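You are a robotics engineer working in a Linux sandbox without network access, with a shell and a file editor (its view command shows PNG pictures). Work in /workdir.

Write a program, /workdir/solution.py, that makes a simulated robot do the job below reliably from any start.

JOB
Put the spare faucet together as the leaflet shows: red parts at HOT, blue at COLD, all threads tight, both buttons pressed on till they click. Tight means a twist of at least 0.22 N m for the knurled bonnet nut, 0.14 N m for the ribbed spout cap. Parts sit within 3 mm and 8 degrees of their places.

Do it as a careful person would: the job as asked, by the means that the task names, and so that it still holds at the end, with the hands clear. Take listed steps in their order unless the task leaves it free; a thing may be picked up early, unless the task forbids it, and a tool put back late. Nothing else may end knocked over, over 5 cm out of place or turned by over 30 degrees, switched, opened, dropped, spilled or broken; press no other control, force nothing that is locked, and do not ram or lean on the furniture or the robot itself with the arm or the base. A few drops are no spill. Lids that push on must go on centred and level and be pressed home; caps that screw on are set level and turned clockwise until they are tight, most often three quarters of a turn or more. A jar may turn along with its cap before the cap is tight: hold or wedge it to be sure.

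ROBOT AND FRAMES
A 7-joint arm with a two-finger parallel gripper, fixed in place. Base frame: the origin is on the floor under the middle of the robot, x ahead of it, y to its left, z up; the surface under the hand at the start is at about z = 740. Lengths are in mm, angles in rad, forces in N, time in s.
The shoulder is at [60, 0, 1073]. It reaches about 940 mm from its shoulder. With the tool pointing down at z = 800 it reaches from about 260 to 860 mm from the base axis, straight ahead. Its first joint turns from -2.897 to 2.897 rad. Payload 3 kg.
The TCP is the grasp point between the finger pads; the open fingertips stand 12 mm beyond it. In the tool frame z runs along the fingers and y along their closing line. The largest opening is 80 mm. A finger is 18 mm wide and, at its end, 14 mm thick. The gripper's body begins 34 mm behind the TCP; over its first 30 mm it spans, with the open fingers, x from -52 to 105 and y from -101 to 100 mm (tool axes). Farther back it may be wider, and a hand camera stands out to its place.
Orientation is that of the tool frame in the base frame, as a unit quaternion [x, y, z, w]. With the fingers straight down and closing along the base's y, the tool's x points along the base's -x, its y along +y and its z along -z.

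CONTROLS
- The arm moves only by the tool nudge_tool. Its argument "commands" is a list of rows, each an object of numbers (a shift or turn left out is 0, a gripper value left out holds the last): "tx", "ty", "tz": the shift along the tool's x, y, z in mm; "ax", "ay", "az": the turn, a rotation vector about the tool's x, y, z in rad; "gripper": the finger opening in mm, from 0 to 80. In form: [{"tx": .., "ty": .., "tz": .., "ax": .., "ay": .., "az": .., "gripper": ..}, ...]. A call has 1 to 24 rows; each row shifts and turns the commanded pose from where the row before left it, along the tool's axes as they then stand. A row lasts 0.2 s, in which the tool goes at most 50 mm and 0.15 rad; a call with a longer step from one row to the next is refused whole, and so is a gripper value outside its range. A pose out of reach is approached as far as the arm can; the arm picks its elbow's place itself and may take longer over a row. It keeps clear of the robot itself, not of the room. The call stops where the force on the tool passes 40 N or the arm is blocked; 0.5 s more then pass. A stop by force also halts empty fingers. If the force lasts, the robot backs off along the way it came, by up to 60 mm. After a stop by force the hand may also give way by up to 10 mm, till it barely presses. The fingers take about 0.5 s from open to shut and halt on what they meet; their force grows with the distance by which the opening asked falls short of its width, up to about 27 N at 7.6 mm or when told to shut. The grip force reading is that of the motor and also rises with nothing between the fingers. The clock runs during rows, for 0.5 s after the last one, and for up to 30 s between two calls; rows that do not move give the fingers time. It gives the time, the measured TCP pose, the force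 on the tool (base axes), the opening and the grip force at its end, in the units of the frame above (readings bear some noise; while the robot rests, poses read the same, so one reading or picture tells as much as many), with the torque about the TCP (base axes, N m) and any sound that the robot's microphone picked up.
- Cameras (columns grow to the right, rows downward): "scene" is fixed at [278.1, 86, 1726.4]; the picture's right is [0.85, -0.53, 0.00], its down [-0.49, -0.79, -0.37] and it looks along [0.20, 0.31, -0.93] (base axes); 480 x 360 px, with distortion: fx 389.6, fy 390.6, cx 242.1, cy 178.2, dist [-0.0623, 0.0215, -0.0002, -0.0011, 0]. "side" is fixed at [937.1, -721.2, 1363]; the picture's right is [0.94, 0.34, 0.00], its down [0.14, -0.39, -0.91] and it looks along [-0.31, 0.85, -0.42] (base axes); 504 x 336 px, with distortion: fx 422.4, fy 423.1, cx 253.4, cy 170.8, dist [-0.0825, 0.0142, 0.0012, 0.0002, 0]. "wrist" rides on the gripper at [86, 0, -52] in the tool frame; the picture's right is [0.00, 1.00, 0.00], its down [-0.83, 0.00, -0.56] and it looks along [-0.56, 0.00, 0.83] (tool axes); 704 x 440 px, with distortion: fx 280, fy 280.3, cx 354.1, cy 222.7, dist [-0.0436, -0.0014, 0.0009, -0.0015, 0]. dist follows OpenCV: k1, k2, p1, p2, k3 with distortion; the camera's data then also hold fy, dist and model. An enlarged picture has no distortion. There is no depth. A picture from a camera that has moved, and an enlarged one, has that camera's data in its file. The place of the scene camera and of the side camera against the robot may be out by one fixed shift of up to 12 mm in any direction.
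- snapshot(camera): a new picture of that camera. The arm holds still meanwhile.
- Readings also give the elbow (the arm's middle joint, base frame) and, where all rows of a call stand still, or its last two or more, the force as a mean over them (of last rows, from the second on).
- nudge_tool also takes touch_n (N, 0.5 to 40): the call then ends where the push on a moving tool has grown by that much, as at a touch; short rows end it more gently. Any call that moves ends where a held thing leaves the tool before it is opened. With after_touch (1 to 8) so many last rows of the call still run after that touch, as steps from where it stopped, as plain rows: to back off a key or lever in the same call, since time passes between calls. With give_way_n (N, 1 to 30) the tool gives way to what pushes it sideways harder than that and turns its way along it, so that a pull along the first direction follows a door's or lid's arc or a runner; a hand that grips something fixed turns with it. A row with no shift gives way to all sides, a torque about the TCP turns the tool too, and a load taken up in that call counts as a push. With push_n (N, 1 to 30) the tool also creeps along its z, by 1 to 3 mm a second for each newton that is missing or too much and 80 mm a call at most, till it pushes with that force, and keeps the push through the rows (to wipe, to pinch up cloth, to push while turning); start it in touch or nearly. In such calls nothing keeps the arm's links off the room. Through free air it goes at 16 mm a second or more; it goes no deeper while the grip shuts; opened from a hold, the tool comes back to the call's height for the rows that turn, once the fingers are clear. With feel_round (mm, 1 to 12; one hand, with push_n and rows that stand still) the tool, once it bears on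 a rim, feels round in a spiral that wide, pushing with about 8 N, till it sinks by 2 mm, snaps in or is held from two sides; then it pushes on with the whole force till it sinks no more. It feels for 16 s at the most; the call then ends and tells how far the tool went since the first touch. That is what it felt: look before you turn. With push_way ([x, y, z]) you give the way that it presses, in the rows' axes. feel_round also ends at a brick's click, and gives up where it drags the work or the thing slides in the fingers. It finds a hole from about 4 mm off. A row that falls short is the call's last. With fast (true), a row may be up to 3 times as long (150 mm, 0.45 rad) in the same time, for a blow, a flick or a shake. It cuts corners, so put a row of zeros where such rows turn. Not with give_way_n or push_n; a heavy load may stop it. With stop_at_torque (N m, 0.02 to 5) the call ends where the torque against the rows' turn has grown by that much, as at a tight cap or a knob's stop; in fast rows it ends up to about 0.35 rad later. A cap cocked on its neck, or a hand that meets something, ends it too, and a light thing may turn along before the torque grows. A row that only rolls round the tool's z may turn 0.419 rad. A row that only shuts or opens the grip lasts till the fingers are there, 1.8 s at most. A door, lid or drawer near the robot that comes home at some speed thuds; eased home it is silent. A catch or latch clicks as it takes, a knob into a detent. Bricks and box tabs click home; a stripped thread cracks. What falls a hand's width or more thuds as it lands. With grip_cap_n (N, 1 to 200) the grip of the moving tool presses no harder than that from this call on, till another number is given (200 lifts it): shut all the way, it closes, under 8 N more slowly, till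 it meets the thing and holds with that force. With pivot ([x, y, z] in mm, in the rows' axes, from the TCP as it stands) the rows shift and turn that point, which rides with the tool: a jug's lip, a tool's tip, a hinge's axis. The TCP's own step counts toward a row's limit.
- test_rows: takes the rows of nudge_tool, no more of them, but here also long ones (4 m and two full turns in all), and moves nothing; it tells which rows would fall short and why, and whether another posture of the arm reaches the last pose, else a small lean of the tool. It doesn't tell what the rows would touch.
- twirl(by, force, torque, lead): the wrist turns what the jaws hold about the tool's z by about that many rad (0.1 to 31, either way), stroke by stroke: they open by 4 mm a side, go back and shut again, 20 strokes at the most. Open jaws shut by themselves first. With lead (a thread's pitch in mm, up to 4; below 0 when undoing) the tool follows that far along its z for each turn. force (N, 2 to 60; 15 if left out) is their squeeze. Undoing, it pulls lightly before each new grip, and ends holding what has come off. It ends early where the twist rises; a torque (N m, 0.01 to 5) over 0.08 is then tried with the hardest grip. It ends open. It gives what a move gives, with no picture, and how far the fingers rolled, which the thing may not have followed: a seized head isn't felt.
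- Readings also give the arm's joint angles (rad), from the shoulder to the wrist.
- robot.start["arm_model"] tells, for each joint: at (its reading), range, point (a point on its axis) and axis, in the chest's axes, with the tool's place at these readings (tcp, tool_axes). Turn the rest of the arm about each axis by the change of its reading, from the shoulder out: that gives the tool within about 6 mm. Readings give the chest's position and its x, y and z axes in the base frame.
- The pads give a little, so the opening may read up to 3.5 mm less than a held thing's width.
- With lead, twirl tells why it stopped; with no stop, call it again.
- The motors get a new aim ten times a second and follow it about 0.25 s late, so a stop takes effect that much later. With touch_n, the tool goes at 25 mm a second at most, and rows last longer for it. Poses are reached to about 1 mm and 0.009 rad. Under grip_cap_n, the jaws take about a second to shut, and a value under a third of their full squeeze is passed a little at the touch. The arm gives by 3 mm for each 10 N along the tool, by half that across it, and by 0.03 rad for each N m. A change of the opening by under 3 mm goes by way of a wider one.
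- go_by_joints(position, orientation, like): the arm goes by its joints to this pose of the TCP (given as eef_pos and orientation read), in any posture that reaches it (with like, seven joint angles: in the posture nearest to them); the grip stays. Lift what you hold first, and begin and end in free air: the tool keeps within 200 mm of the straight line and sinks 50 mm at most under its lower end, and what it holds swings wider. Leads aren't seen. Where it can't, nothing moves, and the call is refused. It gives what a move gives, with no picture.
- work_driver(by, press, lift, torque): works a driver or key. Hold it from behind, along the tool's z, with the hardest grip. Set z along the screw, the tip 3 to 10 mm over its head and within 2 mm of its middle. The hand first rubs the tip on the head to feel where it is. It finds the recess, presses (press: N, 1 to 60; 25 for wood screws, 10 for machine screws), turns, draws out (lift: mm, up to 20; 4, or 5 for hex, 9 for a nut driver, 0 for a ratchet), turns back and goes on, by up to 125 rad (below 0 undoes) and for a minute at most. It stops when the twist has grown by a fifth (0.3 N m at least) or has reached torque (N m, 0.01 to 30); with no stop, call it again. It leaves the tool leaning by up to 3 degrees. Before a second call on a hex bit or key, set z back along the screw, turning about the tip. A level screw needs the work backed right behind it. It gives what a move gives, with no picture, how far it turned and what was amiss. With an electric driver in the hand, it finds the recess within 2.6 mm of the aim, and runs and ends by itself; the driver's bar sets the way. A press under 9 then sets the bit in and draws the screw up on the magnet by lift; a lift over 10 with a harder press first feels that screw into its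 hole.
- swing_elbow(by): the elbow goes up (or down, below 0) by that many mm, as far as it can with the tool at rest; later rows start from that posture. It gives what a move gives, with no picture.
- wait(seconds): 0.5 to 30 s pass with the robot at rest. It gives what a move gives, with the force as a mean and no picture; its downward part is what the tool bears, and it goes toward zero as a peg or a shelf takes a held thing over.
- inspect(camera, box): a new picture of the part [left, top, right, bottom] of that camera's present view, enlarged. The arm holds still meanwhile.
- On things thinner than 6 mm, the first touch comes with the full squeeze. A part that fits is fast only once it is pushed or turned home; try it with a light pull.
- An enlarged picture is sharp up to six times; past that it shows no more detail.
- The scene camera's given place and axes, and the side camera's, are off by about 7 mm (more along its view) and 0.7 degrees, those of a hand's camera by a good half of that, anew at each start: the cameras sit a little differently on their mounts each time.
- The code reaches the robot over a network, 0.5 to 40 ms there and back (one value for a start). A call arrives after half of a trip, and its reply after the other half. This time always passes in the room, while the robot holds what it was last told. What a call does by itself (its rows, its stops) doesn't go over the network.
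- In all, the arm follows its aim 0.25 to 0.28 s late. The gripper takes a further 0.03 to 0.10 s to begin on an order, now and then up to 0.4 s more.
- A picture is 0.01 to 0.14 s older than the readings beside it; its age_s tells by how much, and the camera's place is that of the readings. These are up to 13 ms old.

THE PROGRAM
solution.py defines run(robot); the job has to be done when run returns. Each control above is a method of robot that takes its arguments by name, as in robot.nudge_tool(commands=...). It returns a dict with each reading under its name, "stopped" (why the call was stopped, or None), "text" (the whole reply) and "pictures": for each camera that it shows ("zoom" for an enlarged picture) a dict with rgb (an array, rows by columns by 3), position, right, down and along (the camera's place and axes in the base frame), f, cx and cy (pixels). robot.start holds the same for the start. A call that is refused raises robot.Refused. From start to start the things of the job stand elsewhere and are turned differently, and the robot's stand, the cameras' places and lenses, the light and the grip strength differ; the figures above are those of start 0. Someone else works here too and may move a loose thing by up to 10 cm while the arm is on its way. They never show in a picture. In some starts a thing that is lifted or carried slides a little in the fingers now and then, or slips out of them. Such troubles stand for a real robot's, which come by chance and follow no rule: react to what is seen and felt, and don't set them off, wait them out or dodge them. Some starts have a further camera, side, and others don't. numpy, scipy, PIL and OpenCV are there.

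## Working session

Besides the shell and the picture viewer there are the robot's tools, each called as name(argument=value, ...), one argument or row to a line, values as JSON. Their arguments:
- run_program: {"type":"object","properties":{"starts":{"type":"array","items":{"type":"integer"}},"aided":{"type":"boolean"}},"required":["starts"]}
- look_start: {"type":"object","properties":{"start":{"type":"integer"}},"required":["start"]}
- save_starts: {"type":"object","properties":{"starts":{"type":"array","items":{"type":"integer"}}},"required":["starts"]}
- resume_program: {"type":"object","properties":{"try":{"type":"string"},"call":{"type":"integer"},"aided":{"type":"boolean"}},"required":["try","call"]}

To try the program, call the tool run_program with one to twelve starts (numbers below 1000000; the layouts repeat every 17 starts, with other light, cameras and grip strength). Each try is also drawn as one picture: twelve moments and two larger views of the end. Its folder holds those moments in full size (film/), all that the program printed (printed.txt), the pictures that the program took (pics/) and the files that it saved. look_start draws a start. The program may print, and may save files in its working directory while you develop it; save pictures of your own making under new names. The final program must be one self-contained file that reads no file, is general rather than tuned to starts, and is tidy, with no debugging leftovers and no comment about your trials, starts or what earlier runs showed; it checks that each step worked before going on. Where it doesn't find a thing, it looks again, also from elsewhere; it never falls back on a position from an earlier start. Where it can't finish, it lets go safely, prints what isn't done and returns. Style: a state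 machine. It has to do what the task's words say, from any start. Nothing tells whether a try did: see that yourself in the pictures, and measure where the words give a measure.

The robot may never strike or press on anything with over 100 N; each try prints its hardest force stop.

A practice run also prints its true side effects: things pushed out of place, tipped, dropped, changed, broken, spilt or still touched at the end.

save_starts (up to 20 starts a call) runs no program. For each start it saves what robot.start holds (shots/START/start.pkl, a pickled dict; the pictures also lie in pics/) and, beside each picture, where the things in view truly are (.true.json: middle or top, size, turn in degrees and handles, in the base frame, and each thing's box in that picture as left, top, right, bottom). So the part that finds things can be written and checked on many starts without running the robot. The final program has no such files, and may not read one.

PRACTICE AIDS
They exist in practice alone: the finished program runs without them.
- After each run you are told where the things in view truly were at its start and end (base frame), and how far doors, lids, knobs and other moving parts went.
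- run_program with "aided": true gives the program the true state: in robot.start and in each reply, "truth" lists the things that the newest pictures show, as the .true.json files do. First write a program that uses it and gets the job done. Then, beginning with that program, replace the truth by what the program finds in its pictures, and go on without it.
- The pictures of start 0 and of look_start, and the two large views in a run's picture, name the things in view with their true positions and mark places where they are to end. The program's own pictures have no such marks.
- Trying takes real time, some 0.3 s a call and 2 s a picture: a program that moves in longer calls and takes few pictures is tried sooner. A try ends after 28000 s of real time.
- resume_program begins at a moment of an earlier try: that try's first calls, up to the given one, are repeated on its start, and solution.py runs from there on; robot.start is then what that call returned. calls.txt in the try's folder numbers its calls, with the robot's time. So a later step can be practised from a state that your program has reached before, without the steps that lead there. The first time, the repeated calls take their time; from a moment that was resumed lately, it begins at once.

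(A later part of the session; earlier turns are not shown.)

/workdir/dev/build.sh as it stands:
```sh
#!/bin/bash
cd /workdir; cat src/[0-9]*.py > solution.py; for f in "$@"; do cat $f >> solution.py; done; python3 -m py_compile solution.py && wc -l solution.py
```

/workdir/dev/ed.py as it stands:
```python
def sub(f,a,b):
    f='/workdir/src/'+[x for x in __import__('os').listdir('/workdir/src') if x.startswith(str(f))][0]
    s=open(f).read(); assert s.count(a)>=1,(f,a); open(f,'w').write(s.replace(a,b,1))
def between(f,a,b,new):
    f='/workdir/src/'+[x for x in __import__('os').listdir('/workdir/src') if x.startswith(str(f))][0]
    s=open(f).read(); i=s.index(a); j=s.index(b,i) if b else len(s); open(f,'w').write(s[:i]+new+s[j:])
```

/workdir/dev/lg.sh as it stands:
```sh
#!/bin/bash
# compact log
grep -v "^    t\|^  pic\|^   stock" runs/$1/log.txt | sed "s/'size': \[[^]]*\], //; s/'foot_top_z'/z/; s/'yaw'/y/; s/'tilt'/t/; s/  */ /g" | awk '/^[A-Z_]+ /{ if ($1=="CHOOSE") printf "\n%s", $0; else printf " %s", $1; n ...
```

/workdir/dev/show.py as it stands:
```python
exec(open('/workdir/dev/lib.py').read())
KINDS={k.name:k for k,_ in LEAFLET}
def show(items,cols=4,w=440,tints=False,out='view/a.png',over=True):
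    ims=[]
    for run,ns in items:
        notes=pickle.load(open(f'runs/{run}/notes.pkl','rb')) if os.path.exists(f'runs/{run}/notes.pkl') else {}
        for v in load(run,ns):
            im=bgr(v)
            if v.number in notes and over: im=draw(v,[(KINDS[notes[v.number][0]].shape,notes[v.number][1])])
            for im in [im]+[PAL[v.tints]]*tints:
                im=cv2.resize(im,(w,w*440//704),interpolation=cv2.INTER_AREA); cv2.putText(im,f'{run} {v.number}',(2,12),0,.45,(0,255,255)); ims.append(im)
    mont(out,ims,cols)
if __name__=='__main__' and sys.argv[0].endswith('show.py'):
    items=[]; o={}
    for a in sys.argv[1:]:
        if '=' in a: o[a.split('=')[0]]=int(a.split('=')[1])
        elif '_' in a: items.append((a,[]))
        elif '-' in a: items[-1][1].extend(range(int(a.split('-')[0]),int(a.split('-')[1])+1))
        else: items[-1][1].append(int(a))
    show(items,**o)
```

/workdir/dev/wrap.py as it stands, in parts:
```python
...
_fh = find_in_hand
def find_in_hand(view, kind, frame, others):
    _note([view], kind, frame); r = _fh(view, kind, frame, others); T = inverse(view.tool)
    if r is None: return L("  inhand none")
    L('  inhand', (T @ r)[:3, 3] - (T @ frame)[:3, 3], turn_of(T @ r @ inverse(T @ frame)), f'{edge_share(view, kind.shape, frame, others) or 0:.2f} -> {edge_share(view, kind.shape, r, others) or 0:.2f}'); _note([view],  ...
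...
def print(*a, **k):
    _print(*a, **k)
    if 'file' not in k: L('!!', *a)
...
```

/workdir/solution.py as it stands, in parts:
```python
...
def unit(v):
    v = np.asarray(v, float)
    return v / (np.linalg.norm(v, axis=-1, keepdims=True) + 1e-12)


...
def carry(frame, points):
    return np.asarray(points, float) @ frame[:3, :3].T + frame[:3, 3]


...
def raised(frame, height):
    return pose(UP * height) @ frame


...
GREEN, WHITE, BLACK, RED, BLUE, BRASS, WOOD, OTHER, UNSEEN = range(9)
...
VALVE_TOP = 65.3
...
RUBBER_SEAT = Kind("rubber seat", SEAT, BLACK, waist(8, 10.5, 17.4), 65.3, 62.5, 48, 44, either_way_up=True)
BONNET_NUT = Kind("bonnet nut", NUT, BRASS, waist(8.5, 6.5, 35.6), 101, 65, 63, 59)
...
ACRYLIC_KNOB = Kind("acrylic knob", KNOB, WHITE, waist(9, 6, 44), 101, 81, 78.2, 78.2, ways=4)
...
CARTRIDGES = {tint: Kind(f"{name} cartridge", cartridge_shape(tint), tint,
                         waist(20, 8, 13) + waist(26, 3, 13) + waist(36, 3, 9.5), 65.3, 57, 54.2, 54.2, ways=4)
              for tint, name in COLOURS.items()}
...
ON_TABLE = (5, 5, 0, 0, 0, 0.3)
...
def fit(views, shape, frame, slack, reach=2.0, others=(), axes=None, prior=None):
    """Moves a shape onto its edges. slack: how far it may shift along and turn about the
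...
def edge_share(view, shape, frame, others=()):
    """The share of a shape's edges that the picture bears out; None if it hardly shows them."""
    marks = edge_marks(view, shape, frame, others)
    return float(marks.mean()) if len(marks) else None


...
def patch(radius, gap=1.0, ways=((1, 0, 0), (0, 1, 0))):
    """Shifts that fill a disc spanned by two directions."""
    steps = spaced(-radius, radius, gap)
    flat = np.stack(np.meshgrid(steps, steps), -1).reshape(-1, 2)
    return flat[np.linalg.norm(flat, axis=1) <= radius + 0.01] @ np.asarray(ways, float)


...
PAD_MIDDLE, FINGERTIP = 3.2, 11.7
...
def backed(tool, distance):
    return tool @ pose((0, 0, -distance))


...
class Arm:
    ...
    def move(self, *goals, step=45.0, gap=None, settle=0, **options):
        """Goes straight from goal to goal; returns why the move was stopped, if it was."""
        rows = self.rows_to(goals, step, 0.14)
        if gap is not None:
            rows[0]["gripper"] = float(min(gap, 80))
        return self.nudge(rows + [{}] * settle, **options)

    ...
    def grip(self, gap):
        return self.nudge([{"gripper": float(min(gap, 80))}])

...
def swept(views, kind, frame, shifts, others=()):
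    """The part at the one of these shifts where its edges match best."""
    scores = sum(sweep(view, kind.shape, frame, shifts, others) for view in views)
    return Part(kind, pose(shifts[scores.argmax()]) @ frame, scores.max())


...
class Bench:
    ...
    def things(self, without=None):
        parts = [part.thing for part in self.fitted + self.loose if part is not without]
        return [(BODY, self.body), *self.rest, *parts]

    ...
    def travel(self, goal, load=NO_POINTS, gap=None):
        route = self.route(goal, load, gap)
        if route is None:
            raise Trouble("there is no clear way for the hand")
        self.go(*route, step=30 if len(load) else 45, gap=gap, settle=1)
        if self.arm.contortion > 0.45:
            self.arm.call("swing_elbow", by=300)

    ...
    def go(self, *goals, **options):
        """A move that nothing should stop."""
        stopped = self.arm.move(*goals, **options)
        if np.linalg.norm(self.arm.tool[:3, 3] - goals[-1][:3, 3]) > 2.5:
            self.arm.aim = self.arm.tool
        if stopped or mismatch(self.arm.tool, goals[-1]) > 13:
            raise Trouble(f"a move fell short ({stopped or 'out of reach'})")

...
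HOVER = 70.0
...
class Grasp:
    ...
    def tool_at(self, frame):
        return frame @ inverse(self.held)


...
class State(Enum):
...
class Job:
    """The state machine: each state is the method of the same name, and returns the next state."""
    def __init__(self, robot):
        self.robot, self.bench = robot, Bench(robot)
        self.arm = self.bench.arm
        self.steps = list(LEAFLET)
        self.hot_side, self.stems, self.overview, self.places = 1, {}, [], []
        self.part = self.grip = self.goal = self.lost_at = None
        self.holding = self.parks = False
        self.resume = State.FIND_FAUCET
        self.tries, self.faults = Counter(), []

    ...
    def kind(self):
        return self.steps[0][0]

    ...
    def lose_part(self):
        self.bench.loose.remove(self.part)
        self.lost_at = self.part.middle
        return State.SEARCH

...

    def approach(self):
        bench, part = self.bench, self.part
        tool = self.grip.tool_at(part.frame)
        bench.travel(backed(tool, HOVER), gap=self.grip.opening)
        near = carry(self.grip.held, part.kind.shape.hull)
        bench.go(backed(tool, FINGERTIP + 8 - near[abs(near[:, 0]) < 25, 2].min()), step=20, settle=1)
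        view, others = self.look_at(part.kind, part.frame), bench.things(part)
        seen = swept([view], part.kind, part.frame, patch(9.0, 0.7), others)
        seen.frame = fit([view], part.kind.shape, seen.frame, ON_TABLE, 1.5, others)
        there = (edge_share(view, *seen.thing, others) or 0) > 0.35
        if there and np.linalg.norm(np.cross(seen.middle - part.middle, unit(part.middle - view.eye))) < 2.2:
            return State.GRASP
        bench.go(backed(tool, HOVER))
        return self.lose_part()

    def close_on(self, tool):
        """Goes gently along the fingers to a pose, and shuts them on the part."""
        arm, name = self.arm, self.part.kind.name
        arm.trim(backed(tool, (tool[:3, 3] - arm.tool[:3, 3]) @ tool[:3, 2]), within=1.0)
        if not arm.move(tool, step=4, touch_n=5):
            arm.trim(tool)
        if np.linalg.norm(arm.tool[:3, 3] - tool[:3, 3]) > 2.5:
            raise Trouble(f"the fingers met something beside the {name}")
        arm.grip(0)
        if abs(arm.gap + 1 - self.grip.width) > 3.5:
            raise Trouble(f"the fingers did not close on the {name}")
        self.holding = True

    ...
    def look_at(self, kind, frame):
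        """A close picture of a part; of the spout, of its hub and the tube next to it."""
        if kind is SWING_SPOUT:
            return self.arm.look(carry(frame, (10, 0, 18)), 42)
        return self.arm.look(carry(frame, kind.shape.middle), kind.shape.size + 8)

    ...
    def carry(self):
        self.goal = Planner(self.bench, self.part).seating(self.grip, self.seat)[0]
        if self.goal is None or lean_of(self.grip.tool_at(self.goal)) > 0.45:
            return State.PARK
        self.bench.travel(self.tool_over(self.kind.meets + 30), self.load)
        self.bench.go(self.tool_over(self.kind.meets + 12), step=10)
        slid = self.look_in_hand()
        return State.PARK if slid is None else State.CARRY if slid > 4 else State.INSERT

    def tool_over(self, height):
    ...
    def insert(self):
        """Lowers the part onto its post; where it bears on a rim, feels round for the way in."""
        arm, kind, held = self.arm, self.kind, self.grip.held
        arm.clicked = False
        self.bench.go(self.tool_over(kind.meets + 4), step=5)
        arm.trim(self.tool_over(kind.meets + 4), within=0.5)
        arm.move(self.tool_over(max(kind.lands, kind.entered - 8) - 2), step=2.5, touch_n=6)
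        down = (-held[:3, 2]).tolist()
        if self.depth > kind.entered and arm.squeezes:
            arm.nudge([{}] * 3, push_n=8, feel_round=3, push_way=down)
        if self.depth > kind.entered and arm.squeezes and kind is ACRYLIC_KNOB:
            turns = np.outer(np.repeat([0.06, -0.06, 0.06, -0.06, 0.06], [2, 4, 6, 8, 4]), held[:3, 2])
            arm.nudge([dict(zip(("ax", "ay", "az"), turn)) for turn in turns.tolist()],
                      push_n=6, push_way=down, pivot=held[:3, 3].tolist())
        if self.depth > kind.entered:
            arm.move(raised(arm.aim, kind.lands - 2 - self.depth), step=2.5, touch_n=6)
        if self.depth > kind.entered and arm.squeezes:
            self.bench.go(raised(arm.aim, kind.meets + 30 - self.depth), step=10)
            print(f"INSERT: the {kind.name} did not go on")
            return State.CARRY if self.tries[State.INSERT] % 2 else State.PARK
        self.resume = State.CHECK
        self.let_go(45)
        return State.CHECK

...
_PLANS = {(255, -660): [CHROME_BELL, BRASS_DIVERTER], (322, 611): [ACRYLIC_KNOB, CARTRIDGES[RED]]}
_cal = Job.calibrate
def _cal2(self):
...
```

run_program(
  starts=[6,14,101,102,103,106],
  aided=true,
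)

```text
start 6: the program ran to its end; ended at 1722 s after 1075 calls; force stops 0; side effects: none; picture: runs/030_start6/film.png
truly, at the start (base frame, mm): rubber seat middle [434.0, -522.0, 745.0], turned -133.0 degrees; red cartridge middle [262.0, -560.0, 763.0], turned -160.0 degrees; chrome bell middle [509.0, -701.0, 757.0], turned -17.0 degrees; acrylic knob middle [367.0, -394.0, 751.0], turned 89.0 degrees; rubber seat middle [29.0, -530.0, 745.0], turned 74.0 degrees; blue cartridge middle [492.0, -400.0, 763.0], turned 0.0 degrees; chrome bell middle [227.0, -740.0, 757.0], turned -84.0 degrees; acrylic knob middle [5.0, -612.0, 751.0], turned -17.0 degrees; brass diverter middle [180.0, -520.0, 755.0], turned -65.0 degrees; nylon ring middle [74.0, -388.0, 744.0], turned 165.0 degrees; swing spout middle [389.0, -598.0, 761.0], turned -110.0 degrees; knurled bonnet nut middle [529.0, -604.0, 747.0], turned -168.0 degrees; red button middle [540.0, -443.0, 747.0], turned -8.0 degrees; knurled bonnet nut middle [228.0, -397.0, 747.0], turned 123.0 degrees; blue button middle [16.0, -763.0, 747.0], turned -76.0 degrees; ribbed spout cap middle [451.0, -458.0, 751.0], turned -124.0 degrees
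truly, at the end (base frame, mm): rubber seat middle [357.0, -660.0, 789.0], turned -149.0 degrees; red cartridge middle [356.0, -660.0, 817.0], turned 180.0 degrees; chrome bell middle [356.0, -660.0, 801.0], turned -32.0 degrees; acrylic knob middle [153.0, -660.0, 829.0], turned 90.0 degrees; rubber seat middle [153.0, -660.0, 789.0], turned 89.0 degrees; blue cartridge middle [153.0, -660.0, 817.0], turned 0.0 degrees; chrome bell middle [153.0, -660.0, 801.0], turned -80.0 degrees; acrylic knob middle [356.0, -660.0, 829.0], turned -2.0 degrees; brass diverter middle [255.0, -660.0, 823.0], turned 132.0 degrees; nylon ring middle [255.0, -660.0, 789.0], turned 150.0 degrees; swing spout middle [255.0, -586.0, 824.0], turned -180.0 degrees; knurled bonnet nut middle [153.0, -660.0, 806.0], turned 152.0 degrees; red button middle [356.0, -660.0, 841.0], turned -39.0 degrees; knurled bonnet nut middle [357.0, -660.0, 806.0], turned 113.0 degrees; blue button middle [153.0, -660.0, 841.0], turned -61.0 degrees; ribbed spout cap middle [255.0, -660.0, 836.0], turned -153.0 degrees
flip chrome bell
flipped 2
flip diverter
gave up 5
The faucet is put together.
real 1206s cpu 248s pics 285 MB 371

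start 14: the program ran to its end; ended at 1710 s after 854 calls; force stops 0; side effects: none; picture: runs/030_start14/film.png
truly, at the start (base frame, mm): rubber seat middle [183.0, 756.0, 745.0], turned 178.0 degrees; red cartridge middle [556.0, 396.0, 763.0], turned 17.0 degrees; chrome bell middle [333.0, 723.0, 757.0], turned -131.0 degrees; acrylic knob middle [281.0, 488.0, 751.0], turned 48.0 degrees; rubber seat middle [166.0, 551.0, 745.0], turned 32.0 degrees; blue cartridge middle [265.0, 553.0, 763.0], turned 105.0 degrees; chrome bell middle [269.0, 350.0, 757.0], turned -116.0 degrees; acrylic knob middle [374.0, 306.0, 751.0], turned 117.0 degrees; brass diverter middle [-55.0, 605.0, 755.0], turned -107.0 degrees; nylon ring middle [147.0, 374.0, 744.0], turned -41.0 degrees; swing spout middle [40.0, 520.0, 761.0], turned -132.0 degrees; knurled bonnet nut middle [5.0, 696.0, 747.0], turned -78.0 degrees; red button middle [113.0, 703.0, 747.0], turned 121.0 degrees; knurled bonnet nut middle [322.0, 230.0, 747.0], turned -46.0 degrees; blue button middle [385.0, 442.0, 747.0], turned 2.0 degrees; ribbed spout cap middle [429.0, 613.0, 751.0], turned 145.0 degrees
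truly, at the end (base frame, mm): rubber seat middle [217.0, 719.0, 745.0], turned 178.0 degrees; red cartridge middle [71.0, 601.0, 749.0], turned 170.0 degrees; chrome bell middle [333.0, 723.0, 757.0], turned -131.0 degrees; acrylic knob middle [281.0, 488.0, 751.0], turned 48.0 degrees; rubber seat middle [250.0, 683.0, 789.0], turned 40.0 degrees; blue cartridge middle [265.0, 553.0, 763.0], turned 105.0 degrees; chrome bell middle [269.0, 350.0, 757.0], turned -116.0 degrees; acrylic knob middle [434.0, 312.0, 751.0], turned -44.0 degrees; brass diverter middle [-55.0, 605.0, 755.0], turned -107.0 degrees; nylon ring middle [147.0, 374.0, 744.0], turned -41.0 degrees; swing spout middle [40.0, 520.0, 761.0], turned -132.0 degrees; knurled bonnet nut middle [5.0, 696.0, 747.0], turned -78.0 degrees; red button middle [113.0, 703.0, 747.0], turned 121.0 degrees; knurled bonnet nut middle [322.0, 230.0, 747.0], turned -46.0 degrees; blue button middle [385.0, 442.0, 747.0], turned 2.0 degrees; ribbed spout cap middle [429.0, 613.0, 751.0], turned 145.0 degrees
flip acrylic knob
flipped 2
flip red cartridge
flipped 1
CARRY: a move fell short (stopped in row 9: the held thing left the tool; the commanded pose is now the measured one)
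Not done: rubber seat on the COLD post; red cartridge on the HOT post; blue cartridge on the COLD post; bonnet nut on the HOT post; bonnet nut on the COLD post; chrome bell on the HOT post; chrome bell on the COLD post; acrylic knob on the HOT post; acrylic knob on the COLD post; red button on the HOT post; blue button on the COLD post; diverter on the middle post; nylon ring on the middle post; spout on the middle post; spout cap on the middle post
real 1265s cpu 419s pics 345 MB 382

start 101: the program ran to its end; ended at 1307 s after 810 calls; force stops 1, the hardest at 40 N; side effects: none; picture: runs/030_start101/film.png
truly, at the start (base frame, mm): rubber seat middle [430.0, 595.0, 745.0], turned -138.0 degrees; red cartridge middle [513.0, -26.0, 763.0], turned 59.0 degrees; chrome bell middle [638.0, 556.0, 757.0], turned 71.0 degrees; acrylic knob middle [637.0, 241.0, 751.0], turned -169.0 degrees; rubber seat middle [282.0, 459.0, 745.0], turned 19.0 degrees; blue cartridge middle [451.0, 474.0, 763.0], turned -104.0 degrees; chrome bell middle [383.0, 162.0, 757.0], turned -91.0 degrees; acrylic knob middle [501.0, 38.0, 751.0], turned -86.0 degrees; brass diverter middle [432.0, 399.0, 755.0], turned -109.0 degrees; nylon ring middle [649.0, 400.0, 744.0], turned 136.0 degrees; swing spout middle [539.0, 516.0, 773.0], turned -9.0 degrees; knurled bonnet nut middle [362.0, 527.0, 747.0], turned -63.0 degrees; red button middle [295.0, 505.0, 747.0], turned -68.0 degrees; knurled bonnet nut middle [454.0, 291.0, 747.0], turned 15.0 degrees; blue button middle [579.0, 99.0, 747.0], turned -96.0 degrees; ribbed spout cap middle [250.0, 234.0, 751.0], turned -29.0 degrees
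truly, at the end (base frame, mm): rubber seat middle [560.0, 203.0, 789.0], turned -103.0 degrees; red cartridge middle [560.0, 407.0, 817.0], turned 89.0 degrees; chrome bell middle [560.0, 204.0, 801.0], turned 56.0 degrees; acrylic knob middle [560.0, 204.0, 829.0], turned 179.0 degrees; rubber seat middle [560.0, 407.0, 789.0], turned -9.0 degrees; blue cartridge middle [560.0, 204.0, 817.0], turned -90.0 degrees; chrome bell middle [560.0, 407.0, 801.0], turned -75.0 degrees; acrylic knob middle [560.0, 407.0, 829.0], turned -2.0 degrees; brass diverter middle [560.0, 305.0, 823.0], turned -126.0 degrees; nylon ring middle [560.0, 305.0, 789.0], turned 135.0 degrees; swing spout middle [486.0, 304.0, 824.0], turned -89.0 degrees; knurled bonnet nut middle [560.0, 407.0, 806.0], turned -90.0 degrees; red button middle [560.0, 407.0, 842.0], turned -99.0 degrees; knurled bonnet nut middle [560.0, 204.0, 806.0], turned 9.0 degrees; blue button middle [560.0, 204.0, 841.0], turned -83.0 degrees; ribbed spout cap middle [560.0, 305.0, 836.0], turned -44.0 degrees
INSERT: the rubber seat did not go on
GRASP: a move fell short (stopped in row 4: the held thing left the tool; the commanded pose is now the measured one)
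GRASP: the blue button has slipped out of the fingers
The faucet is put together.
real 981s cpu 188s pics 217 MB 365

start 102: the program ran to its end; ended at 1231 s after 791 calls; force stops 0; side effects: none; picture: runs/030_start102/film.png
truly, at the start (base frame, mm): rubber seat middle [662.0, 538.0, 745.0], turned 119.0 degrees; red cartridge middle [667.0, 271.0, 763.0], turned -68.0 degrees; chrome bell middle [486.0, 314.0, 757.0], turned 82.0 degrees; acrylic knob middle [682.0, 363.0, 751.0], turned 72.0 degrees; rubber seat middle [404.0, 124.0, 745.0], turned -82.0 degrees; blue cartridge middle [569.0, 501.0, 763.0], turned -129.0 degrees; chrome bell middle [683.0, 105.0, 757.0], turned -69.0 degrees; acrylic knob middle [528.0, -3.0, 751.0], turned 104.0 degrees; brass diverter middle [622.0, 71.0, 755.0], turned -9.0 degrees; nylon ring middle [386.0, 450.0, 744.0], turned 7.0 degrees; swing spout middle [453.0, 225.0, 761.0], turned -79.0 degrees; knurled bonnet nut middle [487.0, 489.0, 747.0], turned 132.0 degrees; red button middle [473.0, 381.0, 747.0], turned 127.0 degrees; knurled bonnet nut middle [541.0, 73.0, 747.0], turned 3.0 degrees; blue button middle [393.0, 74.0, 747.0], turned -173.0 degrees; ribbed spout cap middle [416.0, 520.0, 751.0], turned 48.0 degrees
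truly, at the end (base frame, mm): rubber seat middle [610.0, 154.0, 789.0], turned 90.0 degrees; red cartridge middle [610.0, 356.0, 817.0], turned -90.0 degrees; chrome bell middle [611.0, 153.0, 801.0], turned 68.0 degrees; acrylic knob middle [610.0, 154.0, 829.0], turned 88.0 degrees; rubber seat middle [610.0, 357.0, 789.0], turned -66.0 degrees; blue cartridge middle [610.0, 154.0, 817.0], turned 178.0 degrees; chrome bell middle [610.0, 356.0, 801.0], turned -39.0 degrees; acrylic knob middle [610.0, 357.0, 829.0], turned -180.0 degrees; brass diverter middle [610.0, 255.0, 823.0], turned 6.0 degrees; nylon ring middle [610.0, 255.0, 789.0], turned -24.0 degrees; swing spout middle [536.0, 255.0, 824.0], turned -90.0 degrees; knurled bonnet nut middle [610.0, 357.0, 806.0], turned 105.0 degrees; red button middle [610.0, 356.0, 841.0], turned 112.0 degrees; knurled bonnet nut middle [610.0, 153.0, 806.0], turned -5.0 degrees; blue button middle [610.0, 154.0, 841.0], turned -173.0 degrees; ribbed spout cap middle [610.0, 255.0, 836.0], turned -110.0 degrees
The faucet is put together.
real 941s cpu 181s pics 198 MB 376

start 103: the program ran to its end; ended at 1149 s after 748 calls; force stops 1, the hardest at 40 N; side effects: none; picture: runs/030_start103/film.png
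truly, at the start (base frame, mm): red cartridge middle [225.0, 303.0, 763.0], turned 123.0 degrees; chrome bell middle [276.0, 690.0, 757.0], turned -103.0 degrees; acrylic knob middle [152.0, 509.0, 751.0], turned 26.0 degrees; rubber seat middle [473.0, 293.0, 745.0], turned 30.0 degrees; blue cartridge middle [37.0, 508.0, 763.0], turned -77.0 degrees; chrome bell middle [548.0, 418.0, 757.0], turned -96.0 degrees; acrylic knob middle [245.0, 514.0, 751.0], turned 144.0 degrees; brass diverter middle [132.0, 565.0, 755.0], turned -150.0 degrees; nylon ring middle [336.0, 465.0, 744.0], turned 46.0 degrees; swing spout middle [279.0, 459.0, 759.0], turned -148.0 degrees; knurled bonnet nut middle [216.0, 626.0, 747.0], turned 4.0 degrees; red button middle [90.0, 424.0, 747.0], turned -49.0 degrees; knurled bonnet nut middle [449.0, 191.0, 747.0], turned 24.0 degrees; blue button middle [383.0, 377.0, 747.0], turned -48.0 degrees; ribbed spout cap middle [370.0, 677.0, 751.0], turned -57.0 degrees; impeller cap middle [569.0, 194.0, 745.0], turned -45.0 degrees
truly, at the end (base frame, mm): red cartridge middle [320.0, 613.0, 817.0], turned 134.0 degrees; chrome bell middle [464.0, 469.0, 801.0], turned -133.0 degrees; acrylic knob middle [320.0, 613.0, 829.0], turned 44.0 degrees; rubber seat middle [321.0, 613.0, 789.0], turned 59.0 degrees; blue cartridge middle [465.0, 469.0, 817.0], turned -135.0 degrees; chrome bell middle [321.0, 613.0, 801.0], turned -64.0 degrees; acrylic knob middle [465.0, 470.0, 829.0], turned 134.0 degrees; brass diverter middle [392.0, 541.0, 823.0], turned 179.0 degrees; nylon ring middle [393.0, 541.0, 789.0], turned 30.0 degrees; swing spout middle [340.0, 489.0, 824.0], turned -45.0 degrees; knurled bonnet nut middle [321.0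, 613.0, 806.0], turned -19.0 degrees; red button middle [320.0, 613.0, 841.0], turned -64.0 degrees; knurled bonnet nut middle [464.0, 469.0, 806.0], turned 40.0 degrees; blue button middle [465.0, 469.0, 841.0], turned -48.0 degrees; ribbed spout cap middle [392.0, 541.0, 836.0], turned -56.0 degrees; wooden spout rest middle [257.0, 395.0, 760.0], turned 47.0 degrees
The faucet is put together.
real 852s cpu 153s pics 191 MB 372

start 106: the program ran to its end; ended at 1056 s after 689 calls; force stops 0; side effects: none; picture: runs/030_start106/film.png
truly, at the start (base frame, mm): rubber seat middle [372.0, 33.0, 745.0], turned 28.0 degrees; red cartridge middle [552.0, -222.0, 763.0], turned -31.0 degrees; chrome bell middle [732.0, 72.0, 757.0], turned -52.0 degrees; acrylic knob middle [690.0, 337.0, 751.0], turned 18.0 degrees; rubber seat middle [522.0, 88.0, 745.0], turned -157.0 degrees; blue cartridge middle [388.0, 111.0, 763.0], turned -12.0 degrees; chrome bell middle [711.0, -77.0, 757.0], turned -58.0 degrees; acrylic knob middle [550.0, -75.0, 751.0], turned -43.0 degrees; brass diverter middle [571.0, 102.0, 755.0], turned -86.0 degrees; nylon ring middle [616.0, -147.0, 744.0], turned -48.0 degrees; swing spout middle [499.0, 272.0, 761.0], turned 103.0 degrees; knurled bonnet nut middle [385.0, 363.0, 747.0], turned -23.0 degrees; red button middle [473.0, 346.0, 747.0], turned -132.0 degrees; knurled bonnet nut middle [365.0, -37.0, 747.0], turned -137.0 degrees; blue button middle [411.0, -129.0, 747.0], turned 48.0 degrees; ribbed spout cap middle [546.0, 37.0, 751.0], turned -5.0 degrees
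truly, at the end (base frame, mm): rubber seat middle [660.0, 207.0, 789.0], turned 44.0 degrees; red cartridge middle [660.0, 206.0, 817.0], turned 2.0 degrees; chrome bell middle [661.0, 206.0, 801.0], turned -37.0 degrees; acrylic knob middle [660.0, 3.0, 829.0], turned 7.0 degrees; rubber seat middle [660.0, 3.0, 789.0], turned -175.0 degrees; blue cartridge middle [660.0, 3.0, 817.0], turned 7.0 degrees; chrome bell middle [660.0, 4.0, 801.0], turned -44.0 degrees; acrylic knob middle [661.0, 207.0, 829.0], turned -2.0 degrees; brass diverter middle [660.0, 105.0, 823.0], turned -86.0 degrees; nylon ring middle [660.0, 105.0, 789.0], turned -34.0 degrees; swing spout middle [586.0, 106.0, 824.0], turned -91.0 degrees; knurled bonnet nut middle [660.0, 3.0, 806.0], turned -80.0 degrees; red button middle [660.0, 206.0, 841.0], turned -147.0 degrees; knurled bonnet nut middle [660.0, 207.0, 806.0], turned -116.0 degrees; blue button middle [660.0, 3.0, 841.0], turned 63.0 degrees; ribbed spout cap middle [660.0, 105.0, 836.0], turned -6.0 degrees
The faucet is put together.
real 806s cpu 136s pics 158 MB 379
```

```bash
cd /workdir; dev/lg.sh 030_start14 | grep -A30 "held thing left" | sed 's/body \[[^]]*\] yaw[^ ]* tilt[^ ]* err \[[^]]*\] clutter [0-9]* leaflets . rest .//g; s/{y:[^}]*}//g' | cut -c1-520 | head -12
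```

```text
CHOOSE rubber seat call193 LOCATE ag[-0.17 0.26 0. ] 0.86 [183.33 756.11 740.69] yaw-0.1 tilt0.0 h0.0 score 0.86 TRUE d[0.33 0.11 0.69]  PLAN => held [ 0. 0. 18.5] [ 0. 0. -1.] 31.4  APPROACH GRASP => held [-0.31 -0.12 17.66] [-0. -0. -1.] 31.4  CARRY!! CARRY: a move fell short (stopped in row 9: the held thing left the tool; the commanded pose is now the measured one) RECOVER
CHOOSE rubber seat call214 SEARCH  cpu 8
CHOOSE rubber seat call220 LOCATE ag[-0.4 -0.09 0. ] 0.65 [217.01 718.58 740.69] yaw-0.2 tilt0.0 h0.0 score 0.65 TRUE d[ 0.01 -0.42 0.69]  PLAN => held [ 0. 0. 18.5] [ 0. 0. -1.] 31.4  APPROACH SEARCH  cpu 6
CHOOSE rubber seat call236 LOCATE ag[0.01 0.29 0. ] 0.64 [217.11 718.83 740.69] yaw-0.1 tilt0.0 h0.0 score 0.64 TRUE d[ 0.11 -0.17 0.69]  PLAN => held [ 0. 0. 18.5] [ 0. 0. -1.] 31.4  APPROACH SEARCH  cpu 6
CHOOSE rubber seat call253 LOCATE ag[-0.07 0.2 0. ] 0.66 [217.16 718.79 740.69] yaw-0.0 tilt0.0 h0.0 score 0.66 TRUE d[ 0.16 -0.21 0.69]  PLAN => held [ 0. 0. 18.5] [ 0. 0. -1.] 31.4  APPROACH SEARCH  cpu 6
CHOOSE rubber seat call270 LOCATE ag[-0.01 0.1 0. ] 0.63 [217.05 718.64 740.69] yaw-0.0 tilt0.0 h0.0 score 0.63 TRUE d[ 0.05 -0.36 0.69]  PLAN => held [ 0. 0. 18.5] [ 0. 0. -1.] 31.4  APPROACH SEARCH  cpu 6
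CHOOSE rubber seat call287 LOCATE ag[-0.08 0.05 0. ] 0.64 [217.09 718.61 740.69] yaw-0.1 tilt0.0 h0.0 score 0.64 TRUE d[ 0.09 -0.39 0.69]  PLAN => held [ 0. 0. 18.5] [ 0. 0. -1.] 31.4  APPROACH SEARCH  cpu 6
CHOOSE rubber seat call303 LOCATE ag[-0.04 0.16 0. ] 0.63 [217.17 718.73 740.69] yaw-0.2 tilt0.0 h0.0 score 0.63 TRUE d[ 0.17 -0.27 0.69]  PLAN => held [ 0. 0. 18.5] [ 0. 0. -1.] 31.4  APPROACH SEARCH  cpu 6
CHOOSE rubber seat call319 LOCATE ag[-0.03 0.09 0. ] 0.66 [217.06 718.58 740.69] yaw-0.2 tilt0.0 h0.0 score 0.66 TRUE d[ 0.06 -0.42 0.69]  PLAN => held [ 0. 0. 18.5] [ 0. 0. -1.] 31.4  APPROACH SEARCH  cpu 6
CHOOSE rubber seat call336 LOCATE ag[-0.16 0.02 0. ] 0.65 [217.06 718.63 740.69] yaw-0.2 tilt0.0 h0.0 score 0.65 TRUE d[ 0.06 -0.37 0.69]  PLAN => held [ 0. 0. 18.5] [ 0. 0. -1.] 31.4  APPROACH SEARCH  cpu 6
CHOOSE rubber seat call353 LOCATE ag[0.04 0.08 0. ] 0.67 [217.15 718.64 740.69] yaw-0.1 tilt0.0 h0.0 score 0.67 TRUE d[ 0.15 -0.36 0.69]  PLAN => held [ 0. 0. 18.5] [ 0. 0. -1.] 31.4  APPROACH SEARCH  cpu 6
CHOOSE rubber seat call369 LOCATE ag[-0.01 0.23 0. ] 0.64 [217. 718.69 740.69] yaw-0.2 tilt0.0 h0.0 score 0.64 TRUE d[ 0. -0.31 0.69]  PLAN => held [ 0. 0. 18.5] [ 0. 0. -1.] 31.4  APPROACH SEARCH  cpu 6
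```

```bash
cd /workdir; c(){ grep -v "pic \|stock" | sed 's/j3.*lean/l/; s/  */ /g; s/Mz[^ ]* //' | cut -c1-170; }; n=$(grep -n "did not go on" runs/030_start101/log.txt | head -1 | cut -d: -f1); sed -n "$((n-14)),$((n+7))p" runs/030_start101/log.txt | c; grep -B4 "passed its limit" runs/030_start10[13]/log.txt | sed 's/runs.030_start//; s/.log.txt.//' | c
```

```text
 => held [ 2.67 -0.17 18.76] [-0.28 -0. -0.96] 31.4 
CARRY rubber seat call106
 t170 n18 p[558.5, 200.6, 853.5] e[-0.21 -0.94 -0.7 ] l0.28 F[0.8, 0.2, 0.6] g16.0/34.1 
 t170 n2 p[558.1, 201.2, 836.1] e[-0.61 -0.34 -0.1 ] l0.28 F[0.5, 0.1, 0.4] g16.0/34.2 
 inhand [-0.25 0.1 -1.49] [-0. -0. 0.] 0.33 -> 0.80
 => held [ 2.42 -0.07 17.27] [-0.28 -0. -0.96] 31.4 
INSERT rubber seat call109
 t172 n2 p[558.1, 201.1, 826.3] e[-0.77 -0.57 -0.41] l0.28 F[0.3, -0.6, 1.1] g16.0/34.0 
 t172 n1 p[559.1, 201.4, 826.3] e[ 0.23 -0.27 -0.41] l0.28 F[0.1, -0.8, 0.1] g16.0/33.8 
 t174 n7 {'touch_n': 6} p[558.6, 201.7, 821.5] e[-0.27 0.03 11.59] l0.28 F[-0.9, 0.2, 0.9] g16.0/33.4 stopped in row 4: the force on the tool changed by as much as was as
 t175 n3 {'push_n': 8, 'feel_round': 3} p[558.3, 201.3, 820.5] e[-0.3 -0.4 -1. ] l0.28 F[-0.5, -0.1, 0.0] g16.0/34.5 stopped in row 3: the force on the tool passed its li
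 t176 n7 {'touch_n': 6} p[558.3, 201.3, 820.5] e[ 0. 0. 17.09] l0.28 F[0.1, -1.2, -0.4] g16.0/34.3 stopped in row 2: the force on the tool changed by as much as was aske
 t177 n4 p[558.5, 201.1, 851.4] e[ 0.2 -0.2 -1.31] l0.28 F[0.9, 0.0, -0.8] g16.0/33.5 
!! INSERT: the rubber seat did not go on
CARRY rubber seat call115
 => held [ 2.42 -0.07 17.27] [-0.28 -0. -0.96] 31.4 
PARK rubber seat call115
 inhand [0. 0. 0.] [0. 0. 0.] 0.81 -> 0.81
 t180 n8 p[516.2, 93.7, 823.7] e[ 0.21 -0.22 -0.77] l0.29 F[-0.3, -0.3, 0.4] g16.0/33.7 
 t182 n4 p[511.4, 112.5, 771.6] e[ 0.45 -0.34 -0.66] l0.28 F[0.0, -0.7, 0.4] g16.0/34.4 
101INSERT rubber seat call109
101 t172 n2 p[558.1, 201.1, 826.3] e[-0.77 -0.57 -0.41] l0.28 F[0.3, -0.6, 1.1] g16.0/34.0 
101 t172 n1 p[559.1, 201.4, 826.3] e[ 0.23 -0.27 -0.41] l0.28 F[0.1, -0.8, 0.1] g16.0/33.8 
101 t174 n7 {'touch_n': 6} p[558.6, 201.7, 821.5] e[-0.27 0.03 11.59] l0.28 F[-0.9, 0.2, 0.9] g16.0/33.4 stopped in row 4: the force on the tool changed by as much as was
101 t175 n3 {'push_n': 8, 'feel_round': 3} p[558.3, 201.3, 820.5] e[-0.3 -0.4 -1. ] l0.28 F[-0.5, -0.1, 0.0] g16.0/34.5 stopped in row 3: the force on the tool passed its
--
103INSERT rubber seat call108
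103 t184 n2 p[321.4, 612.7, 828.6] e[ 0.45 -0.34 1.38] l0.01 F[0.2, -0.2, -0.4] g16.3/31.2 
103 t185 n1 p[320.9, 613.4, 827.2] e[-0.05 0.36 -0.02] l0.01 F[0.6, -0.6, 0.6] g16.3/31.4 
103 t186 n7 {'touch_n': 6} p[320.8, 613.6, 822.1] e[-0.15 0.56 11.68] l0.01 F[0.3, 0.4, 0.1] g16.3/30.7 stopped in row 4: the force on the tool changed by as much as was 
103 t187 n3 {'push_n': 8, 'feel_round': 3} p[320.0, 612.5, 818.3] e[-0.8 -1.1 -3.8] l0.01 F[1.1, -1.1, -0.5] g16.3/31.2 stopped in row 3: the force on the tool passed its
```

```bash
cd /workdir; ns=$(grep -A8 "^APPROACH rubber seat call2[2-9]" runs/030_start14/log.txt | grep "by look_at" | awk '{print $2}' | head -2 | tr '\n' ' '); set -- $ns; python3 dev/show.py 030_start14 $(($1-3))-$1 cols=2 w=520
```

```text
(no output)
```

View /workdir/view/a.png

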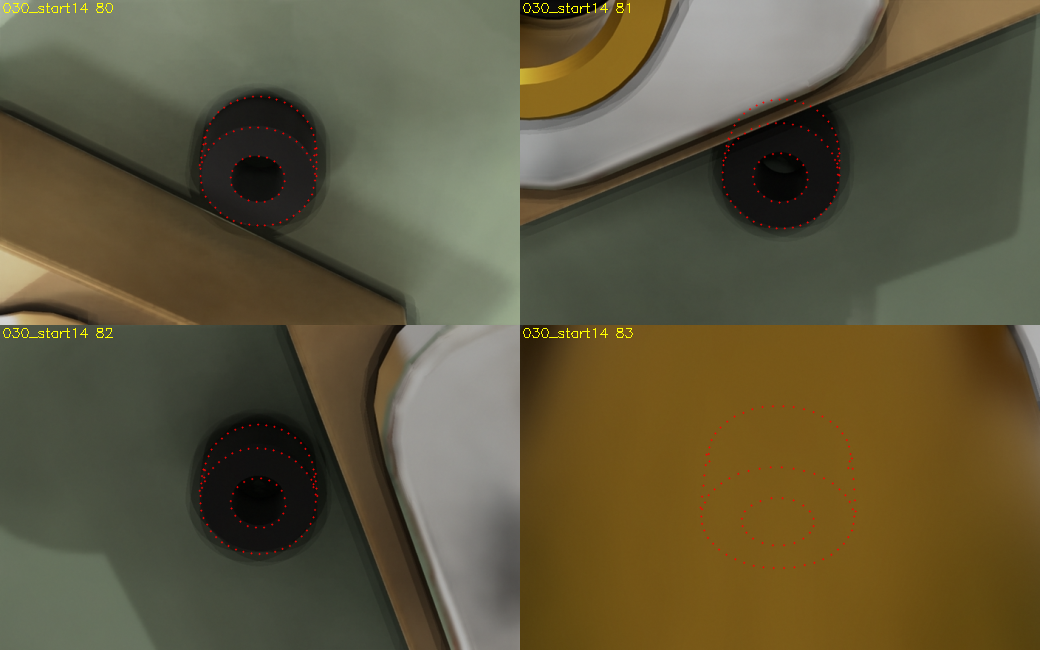

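```bash
cd /workdir; cat > /tmp/e.py <<'E'
exec(open('/workdir/dev/ed.py').read())
between('70','    def approach(self)','    def close_on','''    def approach(self):
        """Brings the open fingers over the part, and sees that nobody has moved it meanwhile."""
        bench, part = self.bench, self.part
        tool = self.grip.tool_at(part.frame)
        bench.travel(backed(tool, HOVER), gap=self.grip.opening)
        near = carry(self.grip.held, part.kind.shape.hull)
        bench.go(backed(tool, FINGERTIP + 8 - near[abs(near[:, 0]) < 25, 2].min()), step=20, settle=1)
        proven = self.doubted is not None and np.linalg.norm(self.doubted - part.middle) < 1.5
        if proven or not has_moved(self.look_at(part.kind, part.frame), part, bench.things(part)):
            self.doubted = None
            return State.GRASP
        self.doubted = part.middle
        bench.go(backed(tool, HOVER))
        return self.lose_part()

''')
sub('70','self.goal = self.lost_at = None','self.goal = self.lost_at = self.doubted = None')
sub('60','def find_in_hand(','''def has_moved(view, part, others):
    """Whether a picture that should show a part in its place does not."""
    if edge_share(view, *part.thing, others) is None:
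        return False
    seen = swept([view], part.kind, part.frame, patch(9.0, 0.7), others)
    seen.frame = fit([view], *seen.thing, ON_TABLE, 1.5, others)
    aside = np.linalg.norm(np.cross(seen.middle - part.middle, unit(part.middle - view.eye)))
    return aside > 2.2 or (edge_share(view, *seen.thing, others) or 0) < 0.35


def find_in_hand(''')
sub('70','''        return State.PARK if slid is None else State.CARRY if slid > 4 else State.INSERT
''','''        if slid is None:
            return State.INSERT if self.bench.parkings % 2 else State.PARK
        return State.CARRY if slid > 4 else State.INSERT
''')
sub('70','''        if self.depth > kind.entered:
            arm.move(raised(arm.aim, kind.lands - 2 - self.depth), step=2.5, touch_n=6)
        if self.depth > kind.entered and arm.squeezes:
''','''        enough = VALVE_TOP - 1 if kind is RUBBER_SEAT else kind.entered  # the fingertips cannot follow a seat in
        if self.depth > enough:
            arm.move(raised(arm.aim, kind.lands - 2 - self.depth), step=2.5, touch_n=6)
        if self.depth > enough and arm.squeezes:
''')
E
python3 /tmp/e.py; cat > dev/flip.py <<'E'
_PLANS = {(322, 611): [ACRYLIC_KNOB, CARTRIDGES[RED]]}
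E
git status >/dev/null 2>&1; python3 - <<'E'
s=open('/workdir/runs/030_start6/solution.py').read()
open('/workdir/dev/flip.py','a').write(s[s.index('_cal = Job.calibrate'):]+'''
_ns3 = Job.next_step
def _ns4(self):
    k, w = self.steps[0]; s = _ns3(self)
    if k is BONNET_NUT and np.linalg.norm(self.bench.body[:2, 3] - (610, 155)) < 10: self.stems[w] += 0.2 if w > 0 else -0.4; print('stem skewed')
    return s
Job.next_step = _ns4
''')
E
dev/build.sh dev/wrap.py dev/flip.py
```

```text
2531 solution.py
```

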